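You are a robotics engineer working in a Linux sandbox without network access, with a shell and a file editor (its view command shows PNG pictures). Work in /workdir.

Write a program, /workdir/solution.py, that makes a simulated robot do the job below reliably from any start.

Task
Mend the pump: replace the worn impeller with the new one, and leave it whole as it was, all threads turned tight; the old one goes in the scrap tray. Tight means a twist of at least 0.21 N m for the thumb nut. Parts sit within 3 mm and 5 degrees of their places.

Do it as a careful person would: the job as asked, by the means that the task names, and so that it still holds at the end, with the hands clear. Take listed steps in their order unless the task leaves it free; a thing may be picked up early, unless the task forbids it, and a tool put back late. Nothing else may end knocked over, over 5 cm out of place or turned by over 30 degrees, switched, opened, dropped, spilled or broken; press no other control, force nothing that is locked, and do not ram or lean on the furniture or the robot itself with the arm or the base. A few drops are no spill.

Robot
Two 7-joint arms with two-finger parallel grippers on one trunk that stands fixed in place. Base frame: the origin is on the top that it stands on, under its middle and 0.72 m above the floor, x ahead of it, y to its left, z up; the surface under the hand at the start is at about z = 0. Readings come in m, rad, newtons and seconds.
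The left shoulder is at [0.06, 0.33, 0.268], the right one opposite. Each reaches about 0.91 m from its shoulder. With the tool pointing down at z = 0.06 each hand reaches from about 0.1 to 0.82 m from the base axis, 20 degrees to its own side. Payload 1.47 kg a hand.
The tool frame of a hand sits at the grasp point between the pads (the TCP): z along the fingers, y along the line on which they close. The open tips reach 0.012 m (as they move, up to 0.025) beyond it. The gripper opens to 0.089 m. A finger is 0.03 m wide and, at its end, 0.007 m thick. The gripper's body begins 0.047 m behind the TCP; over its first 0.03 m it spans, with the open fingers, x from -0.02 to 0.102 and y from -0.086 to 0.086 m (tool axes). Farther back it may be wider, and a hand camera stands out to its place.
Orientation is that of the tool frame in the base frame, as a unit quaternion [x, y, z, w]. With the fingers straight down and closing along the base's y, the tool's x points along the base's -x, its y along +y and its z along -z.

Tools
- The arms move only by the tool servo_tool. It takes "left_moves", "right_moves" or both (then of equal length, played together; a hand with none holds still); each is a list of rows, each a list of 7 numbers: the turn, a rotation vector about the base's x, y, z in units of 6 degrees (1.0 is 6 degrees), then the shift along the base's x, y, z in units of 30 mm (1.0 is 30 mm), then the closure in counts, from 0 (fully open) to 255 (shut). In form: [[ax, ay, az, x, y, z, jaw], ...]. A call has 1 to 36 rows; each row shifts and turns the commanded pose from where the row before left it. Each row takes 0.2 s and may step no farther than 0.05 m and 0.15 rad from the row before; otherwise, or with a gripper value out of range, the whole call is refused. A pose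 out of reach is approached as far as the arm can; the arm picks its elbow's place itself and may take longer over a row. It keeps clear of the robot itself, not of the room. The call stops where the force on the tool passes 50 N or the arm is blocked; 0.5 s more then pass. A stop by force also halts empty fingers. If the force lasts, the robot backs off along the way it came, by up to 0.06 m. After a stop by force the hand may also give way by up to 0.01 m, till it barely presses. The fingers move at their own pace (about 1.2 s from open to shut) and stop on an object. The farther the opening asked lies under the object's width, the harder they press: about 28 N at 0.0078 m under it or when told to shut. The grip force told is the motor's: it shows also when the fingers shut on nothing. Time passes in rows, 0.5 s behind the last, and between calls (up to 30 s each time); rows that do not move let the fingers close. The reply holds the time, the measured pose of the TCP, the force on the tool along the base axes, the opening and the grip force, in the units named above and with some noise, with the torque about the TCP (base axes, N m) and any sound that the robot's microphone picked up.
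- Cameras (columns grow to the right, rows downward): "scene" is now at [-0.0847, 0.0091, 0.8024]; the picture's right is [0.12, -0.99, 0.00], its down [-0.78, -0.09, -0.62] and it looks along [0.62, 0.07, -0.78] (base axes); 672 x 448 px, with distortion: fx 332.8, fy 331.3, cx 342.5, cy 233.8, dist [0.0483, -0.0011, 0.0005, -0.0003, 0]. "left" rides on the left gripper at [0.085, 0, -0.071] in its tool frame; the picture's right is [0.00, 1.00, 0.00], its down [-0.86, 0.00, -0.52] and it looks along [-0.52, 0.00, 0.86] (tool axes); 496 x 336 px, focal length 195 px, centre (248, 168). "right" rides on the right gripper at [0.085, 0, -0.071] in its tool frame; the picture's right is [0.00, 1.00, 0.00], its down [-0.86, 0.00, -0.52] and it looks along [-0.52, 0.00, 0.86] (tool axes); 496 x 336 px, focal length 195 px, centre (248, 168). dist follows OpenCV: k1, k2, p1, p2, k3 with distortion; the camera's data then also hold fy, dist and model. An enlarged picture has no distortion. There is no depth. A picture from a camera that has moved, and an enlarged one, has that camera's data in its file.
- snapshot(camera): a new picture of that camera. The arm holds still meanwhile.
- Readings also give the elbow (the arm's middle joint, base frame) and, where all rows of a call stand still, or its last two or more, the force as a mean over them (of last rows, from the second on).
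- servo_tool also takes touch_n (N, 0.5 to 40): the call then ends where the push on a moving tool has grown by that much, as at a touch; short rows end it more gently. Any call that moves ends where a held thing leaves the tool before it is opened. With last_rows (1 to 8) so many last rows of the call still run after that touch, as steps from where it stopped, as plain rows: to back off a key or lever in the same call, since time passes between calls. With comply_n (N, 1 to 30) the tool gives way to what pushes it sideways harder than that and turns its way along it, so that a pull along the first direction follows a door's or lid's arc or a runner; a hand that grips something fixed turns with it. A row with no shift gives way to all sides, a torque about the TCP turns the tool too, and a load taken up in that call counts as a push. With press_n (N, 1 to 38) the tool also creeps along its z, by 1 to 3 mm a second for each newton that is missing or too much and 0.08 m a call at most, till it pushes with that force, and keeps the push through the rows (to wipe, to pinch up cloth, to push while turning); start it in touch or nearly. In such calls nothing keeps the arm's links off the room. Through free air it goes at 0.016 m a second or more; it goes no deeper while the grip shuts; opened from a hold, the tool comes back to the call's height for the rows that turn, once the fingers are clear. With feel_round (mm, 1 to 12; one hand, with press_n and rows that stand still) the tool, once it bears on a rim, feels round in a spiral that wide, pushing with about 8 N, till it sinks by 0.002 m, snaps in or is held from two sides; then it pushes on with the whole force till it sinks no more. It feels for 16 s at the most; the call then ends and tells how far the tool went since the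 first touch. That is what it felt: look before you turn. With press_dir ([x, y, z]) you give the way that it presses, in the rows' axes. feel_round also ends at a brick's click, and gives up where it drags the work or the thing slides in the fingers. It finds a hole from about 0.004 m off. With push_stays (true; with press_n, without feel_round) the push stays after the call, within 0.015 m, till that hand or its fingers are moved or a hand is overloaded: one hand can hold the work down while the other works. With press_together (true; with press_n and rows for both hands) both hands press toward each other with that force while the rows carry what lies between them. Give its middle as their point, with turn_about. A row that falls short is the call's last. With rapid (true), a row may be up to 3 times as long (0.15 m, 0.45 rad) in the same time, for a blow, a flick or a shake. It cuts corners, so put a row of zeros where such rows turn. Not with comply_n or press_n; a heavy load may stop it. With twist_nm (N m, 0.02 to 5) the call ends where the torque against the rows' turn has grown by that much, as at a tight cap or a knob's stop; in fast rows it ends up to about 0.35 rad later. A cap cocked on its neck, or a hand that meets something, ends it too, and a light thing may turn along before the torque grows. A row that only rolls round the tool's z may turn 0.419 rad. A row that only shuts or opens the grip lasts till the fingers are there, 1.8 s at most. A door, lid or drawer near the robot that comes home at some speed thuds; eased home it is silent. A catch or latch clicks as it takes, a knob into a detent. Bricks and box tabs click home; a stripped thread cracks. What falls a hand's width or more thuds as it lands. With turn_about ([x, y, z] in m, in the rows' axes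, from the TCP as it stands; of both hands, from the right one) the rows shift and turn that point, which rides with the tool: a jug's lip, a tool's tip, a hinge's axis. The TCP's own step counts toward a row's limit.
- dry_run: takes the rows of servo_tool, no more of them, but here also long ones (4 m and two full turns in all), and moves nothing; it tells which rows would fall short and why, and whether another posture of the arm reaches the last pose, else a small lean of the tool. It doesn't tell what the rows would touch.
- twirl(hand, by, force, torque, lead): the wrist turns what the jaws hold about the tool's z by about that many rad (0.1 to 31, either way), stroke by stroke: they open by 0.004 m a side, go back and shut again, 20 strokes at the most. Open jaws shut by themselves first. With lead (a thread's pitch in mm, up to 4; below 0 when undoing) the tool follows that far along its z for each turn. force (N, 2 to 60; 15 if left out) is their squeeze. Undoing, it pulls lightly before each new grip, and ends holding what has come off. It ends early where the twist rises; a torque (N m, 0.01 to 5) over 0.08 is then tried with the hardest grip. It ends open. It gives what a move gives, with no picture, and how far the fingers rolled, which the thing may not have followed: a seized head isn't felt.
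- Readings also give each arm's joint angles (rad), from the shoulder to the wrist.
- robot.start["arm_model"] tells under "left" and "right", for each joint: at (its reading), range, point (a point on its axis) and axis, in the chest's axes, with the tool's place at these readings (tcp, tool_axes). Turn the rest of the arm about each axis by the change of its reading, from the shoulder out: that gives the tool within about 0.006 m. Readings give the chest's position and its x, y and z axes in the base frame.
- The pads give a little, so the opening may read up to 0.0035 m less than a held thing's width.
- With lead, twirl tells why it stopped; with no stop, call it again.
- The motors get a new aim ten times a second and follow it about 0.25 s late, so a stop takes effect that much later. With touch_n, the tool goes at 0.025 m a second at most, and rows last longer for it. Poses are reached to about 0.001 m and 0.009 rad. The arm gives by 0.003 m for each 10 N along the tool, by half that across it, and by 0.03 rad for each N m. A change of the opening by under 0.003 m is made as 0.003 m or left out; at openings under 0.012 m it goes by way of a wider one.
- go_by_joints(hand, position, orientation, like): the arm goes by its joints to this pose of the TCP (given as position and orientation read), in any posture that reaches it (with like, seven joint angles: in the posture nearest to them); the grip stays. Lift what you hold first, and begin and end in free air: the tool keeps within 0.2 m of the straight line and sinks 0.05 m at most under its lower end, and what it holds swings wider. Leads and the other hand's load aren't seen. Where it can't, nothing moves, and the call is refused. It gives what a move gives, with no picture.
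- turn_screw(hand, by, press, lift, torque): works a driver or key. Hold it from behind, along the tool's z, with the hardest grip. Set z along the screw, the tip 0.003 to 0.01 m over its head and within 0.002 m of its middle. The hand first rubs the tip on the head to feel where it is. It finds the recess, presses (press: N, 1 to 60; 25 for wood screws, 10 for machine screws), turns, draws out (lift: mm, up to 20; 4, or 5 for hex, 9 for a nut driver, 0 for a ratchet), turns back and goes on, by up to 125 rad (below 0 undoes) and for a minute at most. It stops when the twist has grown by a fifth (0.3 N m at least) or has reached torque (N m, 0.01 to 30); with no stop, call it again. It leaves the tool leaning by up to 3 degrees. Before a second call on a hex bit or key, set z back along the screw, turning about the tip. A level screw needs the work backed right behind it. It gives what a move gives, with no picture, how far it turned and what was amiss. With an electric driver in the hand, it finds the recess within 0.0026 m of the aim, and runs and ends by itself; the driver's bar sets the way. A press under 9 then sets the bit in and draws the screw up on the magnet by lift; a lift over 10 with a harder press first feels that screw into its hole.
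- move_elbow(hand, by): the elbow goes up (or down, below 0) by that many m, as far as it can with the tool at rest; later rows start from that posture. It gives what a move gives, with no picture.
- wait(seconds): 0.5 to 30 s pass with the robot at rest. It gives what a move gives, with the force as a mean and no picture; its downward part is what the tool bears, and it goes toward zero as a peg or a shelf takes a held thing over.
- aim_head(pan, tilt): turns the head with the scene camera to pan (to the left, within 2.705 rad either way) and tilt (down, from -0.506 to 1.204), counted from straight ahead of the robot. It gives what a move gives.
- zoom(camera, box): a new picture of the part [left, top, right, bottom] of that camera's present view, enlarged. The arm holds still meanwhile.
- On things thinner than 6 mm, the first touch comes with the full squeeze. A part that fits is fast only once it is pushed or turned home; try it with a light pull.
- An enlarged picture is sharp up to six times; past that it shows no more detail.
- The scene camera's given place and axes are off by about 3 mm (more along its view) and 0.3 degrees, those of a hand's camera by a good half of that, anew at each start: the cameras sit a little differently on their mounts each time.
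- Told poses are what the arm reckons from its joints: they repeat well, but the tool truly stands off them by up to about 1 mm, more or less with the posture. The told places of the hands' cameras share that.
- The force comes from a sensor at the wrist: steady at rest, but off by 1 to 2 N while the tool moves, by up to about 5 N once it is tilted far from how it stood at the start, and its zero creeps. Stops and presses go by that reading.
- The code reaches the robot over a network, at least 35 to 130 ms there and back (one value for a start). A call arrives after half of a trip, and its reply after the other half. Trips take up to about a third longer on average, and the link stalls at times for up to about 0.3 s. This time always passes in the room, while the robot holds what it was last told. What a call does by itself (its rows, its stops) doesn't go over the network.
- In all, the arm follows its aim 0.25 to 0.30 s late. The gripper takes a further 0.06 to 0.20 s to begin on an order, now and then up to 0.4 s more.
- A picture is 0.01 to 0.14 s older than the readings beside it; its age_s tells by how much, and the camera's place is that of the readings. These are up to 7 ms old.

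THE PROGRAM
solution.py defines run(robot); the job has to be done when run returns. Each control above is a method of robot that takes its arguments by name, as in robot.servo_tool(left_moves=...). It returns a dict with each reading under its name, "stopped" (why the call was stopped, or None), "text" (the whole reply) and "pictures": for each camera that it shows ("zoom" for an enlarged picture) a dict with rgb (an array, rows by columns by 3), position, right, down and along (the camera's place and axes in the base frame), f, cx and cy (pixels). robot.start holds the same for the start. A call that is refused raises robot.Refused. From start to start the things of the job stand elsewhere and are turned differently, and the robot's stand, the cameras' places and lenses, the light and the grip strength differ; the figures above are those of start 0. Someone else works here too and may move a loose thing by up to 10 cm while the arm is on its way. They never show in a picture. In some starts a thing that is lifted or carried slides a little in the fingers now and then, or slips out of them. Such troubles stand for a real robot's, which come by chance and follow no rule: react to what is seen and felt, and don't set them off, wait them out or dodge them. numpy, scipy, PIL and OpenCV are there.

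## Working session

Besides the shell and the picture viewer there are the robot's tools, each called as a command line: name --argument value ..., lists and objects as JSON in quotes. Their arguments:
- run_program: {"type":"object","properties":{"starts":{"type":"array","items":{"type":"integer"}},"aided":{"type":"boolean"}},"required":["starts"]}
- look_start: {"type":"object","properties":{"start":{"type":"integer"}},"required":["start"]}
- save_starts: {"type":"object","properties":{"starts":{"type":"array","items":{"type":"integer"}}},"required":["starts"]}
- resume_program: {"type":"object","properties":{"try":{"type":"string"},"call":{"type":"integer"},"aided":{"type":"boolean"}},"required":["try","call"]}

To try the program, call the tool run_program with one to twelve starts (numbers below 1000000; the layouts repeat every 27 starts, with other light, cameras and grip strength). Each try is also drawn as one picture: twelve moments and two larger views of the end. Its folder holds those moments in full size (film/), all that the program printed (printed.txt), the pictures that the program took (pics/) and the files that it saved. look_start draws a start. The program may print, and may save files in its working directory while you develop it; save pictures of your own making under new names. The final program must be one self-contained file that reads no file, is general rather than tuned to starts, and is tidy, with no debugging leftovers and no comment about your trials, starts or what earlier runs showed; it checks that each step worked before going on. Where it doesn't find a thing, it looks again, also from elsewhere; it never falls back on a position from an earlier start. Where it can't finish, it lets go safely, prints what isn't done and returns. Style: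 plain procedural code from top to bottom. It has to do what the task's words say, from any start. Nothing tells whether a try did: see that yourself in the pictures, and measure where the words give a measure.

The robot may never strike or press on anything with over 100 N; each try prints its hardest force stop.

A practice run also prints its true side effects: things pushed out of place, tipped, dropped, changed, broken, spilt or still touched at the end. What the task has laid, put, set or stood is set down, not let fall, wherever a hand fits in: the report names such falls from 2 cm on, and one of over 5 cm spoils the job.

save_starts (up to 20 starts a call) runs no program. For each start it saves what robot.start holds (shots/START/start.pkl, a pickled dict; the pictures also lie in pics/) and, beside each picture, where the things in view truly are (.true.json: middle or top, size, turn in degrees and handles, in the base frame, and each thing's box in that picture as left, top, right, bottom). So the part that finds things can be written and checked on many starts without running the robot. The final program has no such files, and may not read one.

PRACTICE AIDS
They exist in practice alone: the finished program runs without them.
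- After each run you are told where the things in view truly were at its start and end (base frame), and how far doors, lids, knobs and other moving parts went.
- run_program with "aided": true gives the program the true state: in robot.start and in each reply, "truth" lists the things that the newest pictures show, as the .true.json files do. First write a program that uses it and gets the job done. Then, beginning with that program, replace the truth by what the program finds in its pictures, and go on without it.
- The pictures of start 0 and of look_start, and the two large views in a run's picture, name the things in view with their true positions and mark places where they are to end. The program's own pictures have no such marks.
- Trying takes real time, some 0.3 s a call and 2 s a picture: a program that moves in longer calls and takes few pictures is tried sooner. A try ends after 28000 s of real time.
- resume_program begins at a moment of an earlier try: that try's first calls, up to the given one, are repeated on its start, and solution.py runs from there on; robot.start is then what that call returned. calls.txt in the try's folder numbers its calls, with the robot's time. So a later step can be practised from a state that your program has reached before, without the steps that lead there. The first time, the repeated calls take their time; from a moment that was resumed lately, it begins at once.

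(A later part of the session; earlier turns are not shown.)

```bash
cd /workdir; ls; ls dev; wc -l dev/p*.py; cat dev/build.sh; cat dev/p1_head.py dev/p2_motion.py
```

```text
dev
pics
runs
shots
solution.py
start0
build.sh
e1.py
e2.py
e3.py
geo.py
lib0.py
list.py
m0.png
m1.png
m2.png
mock.py
mont.py
mount0.pkl
p1_head.py
p2_motion.py
p3_vision.py
p4_find.py
p5_plan.py
p6_steps.py
rel.py
t1.py
t2.py
t3.py
t4.py
t5.py
t6.py
tail.py
v.png
vis.py
  107 dev/p1_head.py
  182 dev/p2_motion.py
  251 dev/p3_vision.py
  181 dev/p4_find.py
  129 dev/p5_plan.py
  370 dev/p6_steps.py
 1220 total
#!/bin/sh
cd /workdir; cat dev/p[1-6]_*.py > solution.py
[ "$1" = final ] || cat dev/tail.py $2 >> solution.py
python3 -c "import solution"; rm -rf __pycache__; wc -l solution.py
"""Mend the pump: swap the worn impeller for the new one and close the pump again.

The two thumb nuts and the cover are taken off and stood on the bench, the worn
impeller is laid in the scrap tray, the new one is set on the shaft, and cover
and nuts go back to where they were measured before they came off.

Lengths are in m, angles in rad. A part's place is the middle of its foot.
"""
import re
from itertools import combinations, product
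from types import SimpleNamespace

import cv2
import numpy as np
from scipy import ndimage
from scipy.optimize import least_squares
from scipy.spatial.transform import Rotation as Rot

UP = np.array([0.0, 0.0, 1.0])

# The robot.
SHOULDER = {"left": np.array([0.06, 0.33, 0.268]), "right": np.array([0.06, -0.33, 0.268])}
SIDE = {"left": 1.0, "right": -1.0}
FULL_OPENING = 0.089
TIP = 0.025                  # fingertips beyond the TCP at a narrow opening
SPIN_LIMIT = 2.85            # the last joint is kept within this
SPIN_MIDDLE = -0.3           # the left camera's turn from outward in the middle of that range
PARK_AZIMUTH = 2.0           # an idle arm points this far to its own side
CRUISE = 0.44                # TCP height for swinging an arm in or out
LOOKOUT = 0.35               # TCP height for searching the bench
HOVER = 0.07                 # how far over its grasp a hand looks at a part
HEADINGS = np.arange(24) * np.pi / 12
HAND_CAMERA = SimpleNamespace(at=np.array([0.085, 0.0, -0.071]), f=194.6, size=(496, 336),
                              axes=np.array([[0, 1, 0], [-0.8545, 0, -0.5195], [-0.5195, 0, 0.8545]]))
# Balls (x, y, z, radius in the tool frame) for fingers, knuckles, camera, palm and wrist.
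HAND_SHAPE = np.array([[0, 0.027, 0.011, 0.014], [0, -0.027, 0.011, 0.014], [0, 0.05, -0.035, 0.025],
                       [0, -0.05, -0.035, 0.025], [0.08, 0.025, -0.075, 0.028], [0.08, -0.025, -0.075, 0.028],
                       [0, 0, -0.09, 0.043], [0, 0, -0.17, 0.05], [0, 0, -0.247, 0.055]])

# The pump.
STUD_OFFSET = 0.068          # from the shaft to each stud
STUD_TOP = 0.095
SPOUT_TOP = 0.108
PITCH = 0.001
TIGHT_TWISTS = (0.32, 0.28, 0.25)    # N m asked for in turn; 0.21 is the least that will do
TRAY_WIDTH, TRAY_RIM, TRAY_FLOOR = 0.15, 0.035, 0.004

# The loose parts. width: between the pads; tips: fingertip height over the foot;
# mouth, rest, seat: height of the foot as it meets its pin, when pushed on, and when home;
# tint: weights of L, a and b in finding edges; leans: tool leans to take it with;
# rings: its circular edges as (x of the middle, z, radius, what of it shows).
NUT = SimpleNamespace(
    radius=0.014, height=0.018, width=0.028, tips=0.002, mouth=STUD_TOP, rest=0.086, seat=0.080,
    tint=(0.25, 1.0, 0.3), leans=(0.0, 0.26, 0.52),
    rings=[(0, 0.005, 0.0137, "near"), (0, 0.018, 0.0137, "far"), (0, 0.018, 0.0036, "all")])
COVER = SimpleNamespace(
    radius=0.081, height=0.036, width=0.038, tips=0.014, mouth=STUD_TOP, rest=0.072, seat=0.072,
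    tint=(1.0, 0.5, 0.5), leans=(0.0, 0.26, 0.52),
    rings=[(0, 0.008, 0.053, "flanks"), (0, 0.036, 0.019, "all"), (0, 0.036, 0.0141, "all")]
    + [(x, 0.008, radius, shows) for x in (STUD_OFFSET, -STUD_OFFSET)
       for radius, shows in ((0.0034, "all"), (0.013, "outer"))])
IMPELLER = SimpleNamespace(
    radius=0.036, height=0.040, width=0.022, tips=0.0235, mouth=0.080, rest=0.052, seat=0.052,
    tint=(1.0, 1.0, 1.0), leans=(0.0, 0.26, 0.52, 0.75, -0.3),
    rings=[(0, 0.0015, 0.036, "near"), (0, 0.0025, 0.036, "far"), (0, 0.040, 0.0093, "all")])
# The cover with the nuts on it.
PUMP = SimpleNamespace(
    radius=0.083, height=0.036, tint=(1.0, 0.5, 0.5),
    rings=COVER.rings[:3] + [(x, 0.026, radius, shows) for x in (STUD_OFFSET, -STUD_OFFSET)
                             for radius, shows in ((0.0137, "far"), (0.0036, "all"))])

# The map of the bench.
CELL = 0.005
GRID = np.stack(np.meshgrid(np.arange(-0.2, 1.05, CELL), np.arange(-0.85, 0.85, CELL), [0.0],
                            indexing="ij"), -1)[:, :, 0]


class Setback(Exception):
    """A step did not work out and can be tried again."""


class GiveUp(Exception):
    """The job cannot be finished."""


def wrap(angle):
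    return (angle + np.pi) % (2 * np.pi) - np.pi


def level(angle):
    """The horizontal unit vector at this azimuth."""
    return np.array([np.cos(angle), np.sin(angle), 0.0])


def bearing(vector):
    return np.arctan2(vector[1], vector[0])


def apart(a, b=(0.0, 0.0)):
    """Horizontal distance."""
    return np.linalg.norm(np.asarray(a)[..., :2] - np.asarray(b)[..., :2], axis=-1)


def upright(yaw):
    return Rot.from_euler("z", yaw)


# ---------------------------------------------------------------- moving the arms

def call(job, control, **arguments):
    """Use a control of the robot and keep its readings."""
    try:
        reply = getattr(job.robot, control)(**arguments)
    except job.robot.Refused as refusal:
        raise Setback(f"{control} was refused: {refusal}")
    job.now.update(reply)
    return reply


def tool_pose(job, hand):
    return np.array(job.now[hand + "_position"]), Rot.from_quat(job.now[hand + "_orientation"])


def attitude(heading, lean=0.0):
    """Fingers down, the camera on the side `heading`, the fingers leaning toward that side."""
    return Rot.from_euler("ZYX", [heading, -lean, np.pi])


def heading_and_lean(turn):
    across, along = turn.apply([[0, 1, 0], [0, 0, 1]])
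    heading = bearing(across) + np.pi / 2
    return heading, np.arctan2(along @ level(heading), -along[2])


def raised(pose, by):
    return pose[0] + by * UP, pose[1]


def spin_joint(job, hand):
    """The last joint's angle, counted anticlockwise as seen from above."""
    return SIDE[hand] * job.now[hand + "_joint angles"][6]


def stance_of(hand, pose, spin_near=0.0):
    """A pose about the shoulder: azimuth, radius, height, the camera's spin from outward, lean."""
    offset = pose[0] - SHOULDER[hand]
    heading, lean = heading_and_lean(pose[1])
    spin = spin_near + wrap(heading - bearing(offset) - spin_near)
    return np.array([bearing(offset), np.hypot(*offset[:2]), pose[0][2], spin, lean])


def present_stance(job, hand):
    return stance_of(hand, tool_pose(job, hand), spin_joint(job, hand))


def pose_of(hand, stance):
    azimuth, radius, height, spin, lean = stance
    position = SHOULDER[hand] + radius * level(azimuth)
    position[2] = height
    return position, attitude(azimuth + spin, lean)


def sweep(hand, stances):
    """Poses that lead through these stances on arcs about the shoulder."""
    poses = []
    for a, b in zip(stances, stances[1:]):
        change = b - a
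        count = int(np.ceil(max(abs(change[0]) / 0.4, abs(change[0] + change[3]) / 0.8, 1e-6)))
        poses += [pose_of(hand, a + change * k / count) for k in range(1, count + 1)]
    return poses


def route(hand, start, goal, height):
    """Up, across at `height` or more, and down to the pose `goal`."""
    end = stance_of(hand, goal, SIDE[hand] * SPIN_MIDDLE)
    over_start, over_end = start.copy(), end.copy()
    over_start[2], over_end[2] = max(start[2], height), max(end[2], height)
    stances = [start, over_start, over_end, end]
    if start[2] > CRUISE - 0.03:
        stances.insert(2, np.array([end[0], min(max(end[1], 0.3), 0.42), CRUISE - 0.04, end[3], end[4]]))
    return sweep(hand, stances)


def rows_through(job, hand, poses, step=np.inf, turn_step=np.inf):
    rows, (position, turn) = [], tool_pose(job, hand)
    for next_position, next_turn in poses:
        shift, twist = next_position - position, (next_turn * turn.inv()).as_rotvec()
        count = int(np.ceil(max(np.linalg.norm(shift) / step, np.linalg.norm(twist) / turn_step, 1e-6)))
        rows += [[*(twist / count / np.radians(6)), *(shift / count / 0.03), job.jaw[hand]]] * count
        position, turn = next_position, next_turn
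    return rows


def roll_rows(job, hand, angle):
    """Rows that turn the upright tool on the spot, anticlockwise as seen from above."""
    count = int(np.ceil(abs(angle) / 0.41 + 1e-6))
    axis = -tool_pose(job, hand)[1].apply(UP)
    return [[*(axis * angle / count / np.radians(6)), 0, 0, 0, job.jaw[hand]]] * count


def jaw_rows(job, hand, opening):
    job.jaw[hand] = 255 * min(max(1 - opening / FULL_OPENING, 0.0), 1.0)
    return [[0, 0, 0, 0, 0, 0, job.jaw[hand]]]


def first_short_row(job, hand, rows):
    """The index of the first row that the arm could not follow, or None."""
    reply = call(job, "dry_run", **{hand + "_moves": np.array(rows, float).tolist()})
    short = re.search(r"would fall short: rows? (\d+)", reply["text"])
    return int(short.group(1)) - 1 if short else None


def can_follow(job, hand, poses):
    rows = rows_through(job, hand, poses)
    return len(rows) <= 36 and first_short_row(job, hand, rows) is None


def holds(job, hand, part):
    width = job.now[hand + "_gripper_width"]
    return abs(width - part.kind.width) < 0.004 and job.now[hand + "_grip_force"] > 5


def play(job, hand, rows, **guards):
    """Run rows. Tells whether a guard ended them; any other stop is a setback."""
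    for first in range(0, len(rows), 36):
        batch = np.array(rows[first:first + 36], float).tolist()
        stopped = call(job, "servo_tool", **{hand + "_moves": batch}, **guards)["stopped"]
        if job.held and not holds(job, hand, job.held):
            part, job.held = job.held, None
            part.at, part.lost = tool_pose(job, hand)[0] * [1, 1, 0], True
            raise Setback(f"the {part.name} slipped out of the fingers")
        if stopped and guards and "asked" in stopped:
            return True
        if stopped:
            raise Setback(stopped)
    return False


def follow(job, hand, poses, step=0.04):
    """Move through free air and make sure that the hand arrives."""
    play(job, hand, rows_through(job, hand, poses, step, 0.14))
    position, turn = tool_pose(job, hand)
    if np.linalg.norm(position - poses[-1][0]) > 0.006 or (turn * poses[-1][1].inv()).magnitude() > 0.06:
        raise Setback(f"the {hand} hand fell short")


def settle(job, hand, pose):
    """Come to a pose nearby as closely as the arm can."""
    for _ in range(3):
        follow(job, hand, [pose], 0.015)
        if apart(tool_pose(job, hand)[0], pose[0]) < 0.0005:
            break


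def feel(job, hand, pose, force, step=0.004):
    """Move slowly toward a pose. Tells whether a push of `force` N came first."""
    return play(job, hand, rows_through(job, hand, [pose], step, 0.05), touch_n=force)


def park(job, hand):
    """Raise an arm and swing it out to its own side."""
    start = present_stance(job, hand)
    high = start.copy()
    high[1], high[2] = min(max(start[1], 0.3), 0.5), CRUISE
    lifted = start.copy()
    lifted[2] = max(start[2], travel_height(job))
    home = np.array([SIDE[hand] * PARK_AZIMUTH, 0.3, CRUISE + 0.04, 0.0, 0.0])
    follow(job, hand, sweep(hand, [start, lifted, high, home]), 0.048)
    job.hand = None


def take_hand(job, hand):
    """One arm works at a time; the other keeps out of its way."""
    if job.hand not in (None, hand):
        park(job, job.hand)
    job.hand = hand


def travel_height(job, part=None):
    """TCP height at which the fingers, and a part in them, pass over the pump."""
    top = SPOUT_TOP if job.cover.seated else STUD_TOP + 0.004
    return top + 0.015 + TIP + (part.kind.tips + 0.004 if part else 0.0)


def travel(job, hand, goal):
    poses = route(hand, present_stance(job, hand), goal, travel_height(job, job.held))
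    follow(job, hand, poses, 0.03 if job.held else 0.045)
```

```bash
cd /workdir; cat dev/p3_vision.py dev/p4_find.py
```

```text
# ---------------------------------------------------------------- pictures

def view_of(picture):
    """A picture in Lab colours, with its camera."""
    rgb = np.asarray(picture["rgb"])
    return SimpleNamespace(
        at=np.array(picture["position"], float),
        axes=np.array([picture["right"], picture["down"], picture["along"]], float),
        size=rgb.shape[1::-1], f=np.array([picture["f"], picture.get("fy", picture["f"])]),
        centre=np.array([picture["cx"], picture["cy"]]), dist=np.array(picture.get("dist", np.zeros(5)), float),
        lab=cv2.cvtColor(rgb.astype(np.float32) / 255, cv2.COLOR_RGB2Lab), hidden=lambda points: points[:, 2] > 9)


def remounted(view, mount):
    """The view with its camera shifted along and turned about its own axes."""
    corrected = {"at": view.at + mount[:3] @ view.axes, "axes": Rot.from_rotvec(mount[3:]).as_matrix().T @ view.axes}
    return SimpleNamespace(**{**vars(view), **corrected})


def project(view, points):
    local = (points - view.at) @ view.axes.T
    flat = local[..., :2] / np.maximum(local[..., 2:], 1e-3)
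    square = np.minimum((flat ** 2).sum(-1, keepdims=True), 4.0)
    return view.centre + view.f * flat * (1 + view.dist[0] * square + view.dist[1] * square ** 2)


def back_project(view, pixel, height):
    """Where the ray through a pixel meets the level plane at `height`."""
    bent = flat = (np.asarray(pixel) - view.centre) / view.f
    for _ in range(5):
        flat = bent / (1 + view.dist[0] * (flat @ flat) + view.dist[1] * (flat @ flat) ** 2)
    ray = np.append(flat, 1.0) @ view.axes
    return view.at + ray * (height - view.at[2]) / min(ray[2], -1e-3)


def pixel_size(view, point):
    return max((point - view.at) @ view.axes[2], 0.02) / view.f[0]


def in_frame(view, pixels):
    return ((pixels >= 0) & (pixels <= np.array(view.size) - 1)).all(-1)


def sample(image, pixels):
    """Interpolated values of an image at a two-dimensional array of pixels."""
    pixels = np.clip(pixels, -1e4, 1e4).astype(np.float32)
    return cv2.remap(image, pixels[..., 0], pixels[..., 1], cv2.INTER_LINEAR, borderMode=cv2.BORDER_REPLICATE)


def behind_fingers(job, hand, eye):
    """A test for points that the hand hides from its own camera."""
    position, turn = tool_pose(job, hand)
    gap = job.now[hand + "_gripper_width"] / 2

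    def hidden(points):
        rays = points[:, None] + np.linspace(0.01, 0.8, 40)[:, None] * (eye - points)[:, None]
        x, y, z = np.moveaxis((rays - position) @ turn.as_matrix(), -1, 0)
        finger = (abs(x) < 0.017) & (z < TIP + 0.002) & (abs(y) > gap - 0.0015) \
            & (abs(y) < gap + 0.012 + 0.7 * (TIP - z))
        return (finger | ((z < -0.045) & (x < 0.04))).any(1)

    return hidden


def hand_view(job, hand, picture):
    view = remounted(view_of(picture), job.mount.get(hand, np.zeros(6)))
    view.hidden = behind_fingers(job, hand, view.at)
    return view


def snapshot(job, camera):
    picture = call(job, "snapshot", camera=camera)["pictures"][camera]
    return view_of(picture) if camera == "scene" else hand_view(job, camera, picture)


def close_up(job, hand, point, radius):
    """An enlarged view of what lies within `radius` of a point."""
    position, turn = tool_pose(job, hand)
    local = HAND_CAMERA.axes @ (turn.inv().apply(point - position) - HAND_CAMERA.at)
    size = np.array(HAND_CAMERA.size)
    middle = size / 2 + HAND_CAMERA.f * local[:2] / local[2]
    half = np.minimum(size / size[1] * max(HAND_CAMERA.f * radius / local[2], 30), size / 2)
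    middle = np.clip(middle, half, size - half)
    box = np.round(np.concatenate([middle - half, middle + half])).astype(int).tolist()
    return hand_view(job, hand, call(job, "zoom", camera=hand, box=box)["pictures"]["zoom"])


def is_red(lab):
    return (lab[..., 1] > 22) & (lab[..., 1] > 0.9 * lab[..., 2])


def is_yellow(lab):
    return (lab[..., 2] > 35) & (lab[..., 2] > 1.8 * lab[..., 1]) & (lab[..., 0] > 35)


def is_brown(lab):
    return (lab[..., 2] > 8) & (lab[..., 1] > 3) & (lab[..., 2] > 1.1 * lab[..., 1]) & (lab[..., 0] < 50) \
        & ~is_yellow(lab)


# ---------------------------------------------------------------- fitting a part's outline

def outline(kind, eye, count=48):
    """Points and tangents of the edges that show from `eye`, all in the part's own frame."""
    points, tangents = [], []
    for x, z, radius, half in kind.rings:
        angles = np.linspace(0, 2 * np.pi, count if radius > 0.005 else count // 2, endpoint=False)
        outward = np.stack([np.cos(angles), np.sin(angles), 0 * angles], 1)
        ring = [x, 0, z] + radius * outward
        faces_eye = ((eye - ring) * outward).sum(1) > 0
        shown = {"all": np.ones(len(ring), bool), "near": faces_eye, "far": ~faces_eye,
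                 "flanks": abs(outward[:, 1]) > 0.3, "outer": outward[:, 0] * np.sign(x) > -0.4}[half]
        points.append(ring[shown])
        tangents.append(np.cross(UP, outward[shown]))
    return np.concatenate(points), np.concatenate(tangents)


def normals(view, points, tangents):
    """Pixels of edge points, and unit vectors across the edge there."""
    pixels = project(view, points)
    along = project(view, points + 1e-4 * tangents) - pixels
    along /= np.maximum(np.linalg.norm(along, axis=-1, keepdims=True), 1e-9)
    return pixels, along[..., ::-1] * [1, -1]


def edge_field(view, kind, blur):
    """Per pixel, the doubled angle of the colour gradient; its length is 1 on a clear edge."""
    image = cv2.GaussianBlur(view.lab * np.float32(kind.tint), (0, 0), blur)
    down, right = np.gradient(image, axis=(0, 1))
    xx, yy, xy = (right * right).sum(-1), (down * down).sum(-1), (right * down).sum(-1)
    faint = 4 * np.median(xx + yy) + ((3.0 if kind is NUT else 0.5) / blur) ** 2
    return np.stack([xx - yy, 2 * xy], -1) / (xx + yy + faint)[..., None]


def outline_scores(view, field, kind, places, turn):
    """How well the picture's edges agree with the part at each of these places, up to 1."""
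    points, tangents = outline(kind, turn.inv().apply(view.at - places.mean(0)), 32)
    points, tangents = turn.apply(points), turn.apply(tangents)
    if np.ptp(places, axis=0).max() < 0.04:
        shown = ~view.hidden(points + places.mean(0))
        points, tangents = (points[shown], tangents[shown]) if shown.sum() > 10 else (points, tangents)
    scores = []
    for first in range(0, len(places), 10000):
        pixels, across = normals(view, places[first:first + 10000, None] + points, tangents)
        doubled = np.stack([across[..., 0] ** 2 - across[..., 1] ** 2, 2 * across[..., 0] * across[..., 1]], -1)
        scores.append(((sample(field, pixels) * doubled).sum(-1) * in_frame(view, pixels)).mean(1))
    return np.concatenate(scores)


def best_match(view, kind, places, turns, step):
    """The score, place and turn of the best of these guesses, which lie `step` apart."""
    field = edge_field(view, kind, max(1.0, 0.55 * step / pixel_size(view, places.mean(0))))
    scores = np.array([outline_scores(view, field, kind, places, turn) for turn in turns])
    k, i = np.unravel_index(scores.argmax(), scores.shape)
    return scores[k, i], places[i], turns[k]


def lattice(middle, span, step, axes=((1, 0, 0), (0, 1, 0))):
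    offsets = np.arange(-span, span + step / 2, step)
    return middle + np.stack(np.meshgrid(offsets, offsets), -1).reshape(-1, 2) @ np.array(axes, float)


def find_edges(view, kind, at, turn, reach):
    """For each point of the outline, the edge that the picture has within `reach` of it."""
    metres = pixel_size(view, at)
    image = cv2.GaussianBlur(view.lab * np.float32(kind.tint), (0, 0), max(1.0, 0.00015 / metres))
    points, tangents = outline(kind, turn.inv().apply(view.at - at), 96)
    pixels, across = normals(view, at + turn.apply(points), turn.apply(tangents))
    shown = in_frame(view, pixels) & ~view.hidden(at + turn.apply(points))
    offsets = np.linspace(-1, 1, 41) * max(reach / metres, 2.0)
    probes = pixels[:, None] + offsets[:, None] * across[:, None]
    slope = np.linalg.norm(sample(image, probes + across[:, None]) - sample(image, probes - across[:, None]), axis=-1)
    peak = (slope * np.exp(-0.5 * (offsets / offsets[-1]) ** 2)).argmax(1)
    strength = slope[np.arange(len(peak)), peak]
    crest = np.maximum(slope - 0.7 * strength[:, None], 0) * (abs(offsets - offsets[peak, None]) < 3.0) + 1e-9
    return SimpleNamespace(
        points=points, across=across, metres=metres, reach=reach, shown=shown,
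        found=pixels + across * ((crest * offsets).sum(1) / crest.sum(1))[:, None],
        weight=strength ** 2 / (strength ** 2 + 1.5 ** 2) * (abs(peak - 20) < 20) * shown)


def misses(view, edges, at, turn):
    return ((project(view, at + turn.apply(edges.points)) - edges.found) * edges.across).sum(1) * edges.metres


def tempered(view, edges, at, turn):
    """The misses as residuals in which stray edges count for little."""
    scale = edges.reach / 3
    return edges.weight * np.arctan(misses(view, edges, at, turn) / scale) * scale / 0.001


def share_on_edges(view, edges, at, turn):
    hits = (abs(misses(view, edges, at, turn)) < max(0.0006, edges.metres)) & (edges.weight > 0.35)
    return hits.sum() / max(edges.shown.sum(), 30)


def fit_outline(views, kind, at, turn, freedom, mount_freedom=np.zeros(6)):
    """Draw the outline onto the edges in these views.

    `freedom` tells how far the part may shift along and turn about its own axes,
    `mount_freedom` the same for the camera. The result has the part's place and turn,
    the camera's correction, and the share of the outline that lies on edges.
    """
    scale = np.concatenate([freedom, mount_freedom])
    free = np.flatnonzero(scale)

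    def state(values):
        change = np.zeros(12)
        change[free] = values * scale[free]
        return at + turn.apply(change[:3]), turn * Rot.from_rotvec(change[3:6]), change[6:]

    def residuals(values):
        place, pose, mount = state(values)
        return np.concatenate([tempered(remounted(view, mount), found, place, pose)
                               for view, found in zip(views, edges)] + [values])

    values = np.zeros(len(free))
    for reach in (0.005, 0.004, 0.003) * mount_freedom.any().item() + (0.0022, 0.0015, 0.001, 0.0007):
        place, pose, mount = state(values)
        edges = [find_edges(remounted(view, mount), kind, place, pose, reach) for view in views]
        values = least_squares(residuals, values, max_nfev=12).x
    place, pose, mount = state(values)
    share = min(share_on_edges(remounted(view, mount), found, place, pose) for view, found in zip(views, edges))
    return SimpleNamespace(at=place, turn=pose, mount=mount, share=share)


def fit_standing(view, part, at, span, loose=0.0):
    """Find an upright part within `span` of `at`; `loose` is the doubt about its height."""
    eared = part.kind in (COVER, PUMP)
    yaws = part.yaw + np.radians(np.arange(-8, 9, 2) if eared else np.zeros(1))
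    _, at, turn = best_match(view, part.kind, lattice(at, span, 0.0015), [upright(yaw) for yaw in yaws], 0.0015)
    return fit_outline([view], part.kind, at, turn, np.array([0.005, 0.005, loose, 0, 0, 0.05 * eared]))


def fit_held(view, part, at, turn):
    """Find a part between the fingers, where it may have slid or tipped; `turn` has its y across them."""
    slides = lattice(at, 0.012, 0.0015, turn.apply([[1, 0, 0], [0, 0, 1]]))
    pivot = (part.kind.tips + 0.008) * UP
    guesses = []
    for tip in np.radians([0, -5, 5, -10, 10, -16, 16, -23, 23]):
        tipped = turn * Rot.from_euler("y", tip)
        score, place, _ = best_match(view, part.kind, slides + turn.apply(pivot) - tipped.apply(pivot), [tipped],
                                     0.0015)
        guesses.append((score - 0.1 * abs(tip), place, tipped))
        if tip == 0 and score > 0.75:
            break
    _, at, turn = max(guesses, key=lambda guess: guess[0])
    freedom = np.array([0.003, 0.0007, 0.003, 0, 0.03, 0.03 * (part.kind is COVER)])
    return fit_outline([view], part.kind, at, turn, freedom)


# ---------------------------------------------------------------- finding things

def red_patches(view, height):
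    """Places, at this height, of the red patches that are about as big as a nut."""
    _, _, stats, middles = cv2.connectedComponentsWithStats(is_red(view.lab).astype(np.uint8))
    places = [back_project(view, middle, height) for middle in middles[1:]]
    return [place for place, area in zip(places, stats[1:, cv2.CC_STAT_AREA])
            if 0.013 < np.sqrt(area) * pixel_size(view, place) < 0.04 and apart(place) < 1.1]


def spot_pump(view):
    """Score, place and yaw of the likeliest pair of red nuts with the cover between them."""
    best = (0.0, None, None)
    for a, b in combinations(red_patches(view, NUT.seat + 0.012), 2):
        if abs(apart(a, b) - 2 * STUD_OFFSET) < 0.014:
            places = lattice((a + b) / 2 * [1, 1, 0] + COVER.seat * UP, 0.006, 0.002)
            score, at, _ = best_match(view, PUMP, places, [upright(bearing(a - b))], 0.002)
            if score > best[0]:
                best = (score, at, bearing(a - b))
    return best


def bare_bench(view, cells):
    """The pixels that show bare bench, and its colour; most of these map cells are taken to be bare."""
    smooth = cv2.GaussianBlur(view.lab, (0, 0), 1.2)
    points = GRID[cells][::7]
    pixels = project(view, points)
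    x, y = pixels[in_frame(view, pixels) & ~view.hidden(points)].astype(int).T
    if len(x) < 20:
        return np.zeros(smooth.shape[:2], bool), np.median(smooth, (0, 1))
    colour = np.median(smooth[y, x], 0)
    slope = np.sqrt((np.array(np.gradient(smooth, axis=(0, 1))) ** 2).sum((0, -1)))
    alike = (np.linalg.norm(smooth[..., 1:] - colour[1:], axis=-1) < 6) & (abs(smooth[..., 0] / colour[0] - 0.95) < 0.3)
    regions, _ = ndimage.label(ndimage.binary_opening(alike & (slope < 1.1), iterations=2))
    votes = np.bincount(regions[y, x], minlength=regions.max() + 1)
    votes[0] = 0
    return (votes > 0.08 * len(x))[regions], colour


def mapped(view, mask, height=0.0):
    """A mask of pixels, laid onto the map at this height."""
    pixels = project(view, GRID + height * UP)
    return (sample(mask.astype(np.float32), pixels) > 0.5) & in_frame(view, pixels)


def spot_tray(job, views):
    """Score, place and yaw of the likeliest yellow square with bench round it."""
    evidence = np.zeros(GRID.shape[:2])
    for view in views:
        yellow, bare = is_yellow(view.lab), bare_bench(view, job.bare)[0]
        evidence += mapped(view, yellow, TRAY_FLOOR) & mapped(view, yellow, TRAY_RIM - 0.003)
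        evidence -= 9 * (mapped(view, bare) | mapped(view, bare, TRAY_RIM))
    evidence = np.sign(evidence)
    offsets = lattice(np.zeros(3), 0.14, CELL).reshape(57, 57, 3).transpose(1, 0, 2)
    best = (0.0, None, None)
    for yaw in np.radians(np.arange(0, 90, 6)):
        size = abs(offsets @ upright(yaw).as_matrix()).max(-1) - TRAY_WIDTH / 2
        inside, around = size < -0.002, (size > 0) & (size < 0.02)
        scores = cv2.filter2D(evidence, -1, inside / inside.sum() - 0.4 * around / around.sum())
        scores[apart(GRID, job.pump.at) > 0.5] = 0
        cell = np.unravel_index(scores.argmax(), scores.shape)
        if scores[cell] > best[0]:
            best = (scores[cell], GRID[cell].copy(), yaw)
    return best


def coloured_like(view, part, bench):
    """The pixels that could belong to this part."""
    if part.colour == "red":
        return is_red(view.lab)
    if part.colour == "brown":
        return is_brown(view.lab)
    neutral = np.linalg.norm(view.lab[..., 1:] - bench[1:], axis=-1) < 18
    return neutral & (view.lab[..., 0] > bench[0] * (1.1 if part.colour == "white" else 0.7))


def spot_part(job, view, part, around, span):
    """Score, place and yaw of the likeliest sight of a part that stands on the bench."""
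    bare, bench = bare_bench(view, job.bare)
    places = lattice(around * [1, 1, 0], span, 0.003)
    keep = in_frame(view, project(view, places)) & (apart(places, job.pump.at) > 0.07)
    for place in job.false_sights + [other.at for other in job.parts if other is not part and not other.lost]:
        keep &= apart(places, place) > 0.02
    circle = np.array([level(angle) for angle in np.arange(12) * np.pi / 6]) * min(part.kind.radius, 0.05)

    def share(mask, points):
        pixels = project(view, places[:, None] + points)
        return np.concatenate([sample(mask.astype(np.float32), chunk).mean(1)
                               for chunk in np.array_split(pixels, 1 + len(pixels) // 10000)])

    if not keep.any():
        return 0.0, None, None
    places = places[keep]
    body = np.concatenate([0.7 * circle + 0.3 * part.kind.height * UP, 0.15 * circle + part.kind.height * UP])
    looks = 0.3 * np.minimum(share(coloured_like(view, part, bench), body) / 0.6, 1) \
        + 0.2 * np.minimum(share(bare, circle * (1.3 + 0.015 / part.kind.radius)) / 0.4, 1) - 0.2
    likely = np.argsort(-looks)[:max((looks > 0.1).sum(), 1)]
    field = edge_field(view, part.kind, max(0.8, 0.0016 / pixel_size(view, around)))
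    scores = outline_scores(view, field, part.kind, places[likely], upright(part.yaw)) + looks[likely]
    at, yaw = places[likely[scores.argmax()]], part.yaw
    if part.kind is COVER:
        turns = [upright(yaw + turned) for turned in np.radians(np.arange(-90, 90, 3))]
        _, at, turn = best_match(view, COVER, lattice(at, 0.006, 0.002), turns, 0.003)
        yaw = bearing(turn.apply([1, 0, 0]))
    return scores.max(), at, yaw


def look_around(job, around):
    """Views of a place, one after the other: from the hands high above it, and from the head."""
    for hand in sorted(SIDE, key=lambda hand: (hand != job.hand, apart(around, SHOULDER[hand]))):
        offset = around - SHOULDER[hand]
        azimuth, radius = np.clip(bearing(offset), -1.6, 1.6), np.clip(apart(offset), 0.3, 0.52)
        for swing, spin in ((0.0, -1.6), (0.0, 1.6), (0.45, 0.0), (-0.45, 0.0)):
            take_hand(job, hand)
            vantage = pose_of(hand, [azimuth + swing, radius, LOOKOUT, spin, 0.0])
            poses = route(hand, present_stance(job, hand), vantage, LOOKOUT)
            if can_follow(job, hand, poses):
                follow(job, hand, poses)
                yield snapshot(job, hand)
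        park(job, hand)
        call(job, "aim_head", pan=float(np.clip(bearing(around), -1.3, 1.3)),
             tilt=float(min(np.arctan2(0.8, apart(around) + 0.08), 1.2)))
        yield snapshot(job, "scene")


def search(job, name, spot, enough, around, views=()):
    """The place and yaw that `spot` gives in the best of these views, or else in a new one."""
    score, at, yaw = max(map(spot, views), key=lambda found: found[0], default=(0.0, None, None))
    more = look_around(job, around)
    while score < enough:
        view = next(more, None)
        if view is None:
            raise GiveUp(f"the {name} cannot be found")
        score, at, yaw = spot(view)
    return at, yaw


def find_part(job, part, around, span, views=()):
    part.lost = True
    part.at, part.yaw = search(job, part.name, lambda view: spot_part(job, view, part, around, span), 0.8,
                               around, views)
    part.lost = part.seated = False


def find_tray(job, views):
    job.tray.at, job.tray.yaw = search(job, "scrap tray", lambda seen: spot_tray(job, [seen] if seen is not views
                                                                                 else views), 0.55, job.pump.at, [views])
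    job.tray.at[2] = TRAY_FLOOR


def new_part(name, kind, colour, at, yaw, seated):
    return SimpleNamespace(name=name, kind=kind, colour=colour, at=at, yaw=yaw, seated=seated, lost=False,
                           seat=at, grip=None)


def place_seats(job):
    """Work out from the pump's place where each part sits on it."""
    middle, ear = job.pump.at * [1, 1, 0], STUD_OFFSET * level(job.pump.yaw)
    for part, offset in zip(job.parts, (ear, -ear, 0, 0, 0)):
        part.seat = middle + offset + part.kind.seat * UP
        if part.seated:
            part.at, part.yaw = part.seat, job.pump.yaw


def survey(job):
    """Swing the arms out of the way, and find the pump, the bare bench, the tray and the new impeller."""
    pictures = job.robot.start["pictures"]
    views = [view_of(pictures["scene"])] + [hand_view(job, hand, pictures[hand]) for hand in SIDE]
    for hand in SIDE:
        park(job, hand)
    views.append(snapshot(job, "scene"))
    job.pump.at, job.pump.yaw = search(job, "pump", spot_pump, 0.45, np.array([0.4, 0.0, 0.0]), views)
    place_seats(job)
    job.bare = abs(apart(GRID, job.pump.at) - 0.17) < 0.07
    job.bare = np.any([mapped(view, bare_bench(view, job.bare)[0]) for view in views], axis=0)
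    find_tray(job, views)
    find_part(job, job.new, job.pump.at, 0.4, views)
    known = (apart(GRID, job.pump.at) < 0.13) | (apart(GRID, job.tray.at) < 0.125) | (apart(GRID, job.new.at) < 0.07)
    job.headroom = CELL * ndimage.distance_transform_edt(ndimage.binary_closing(job.bare | known, iterations=3))
```

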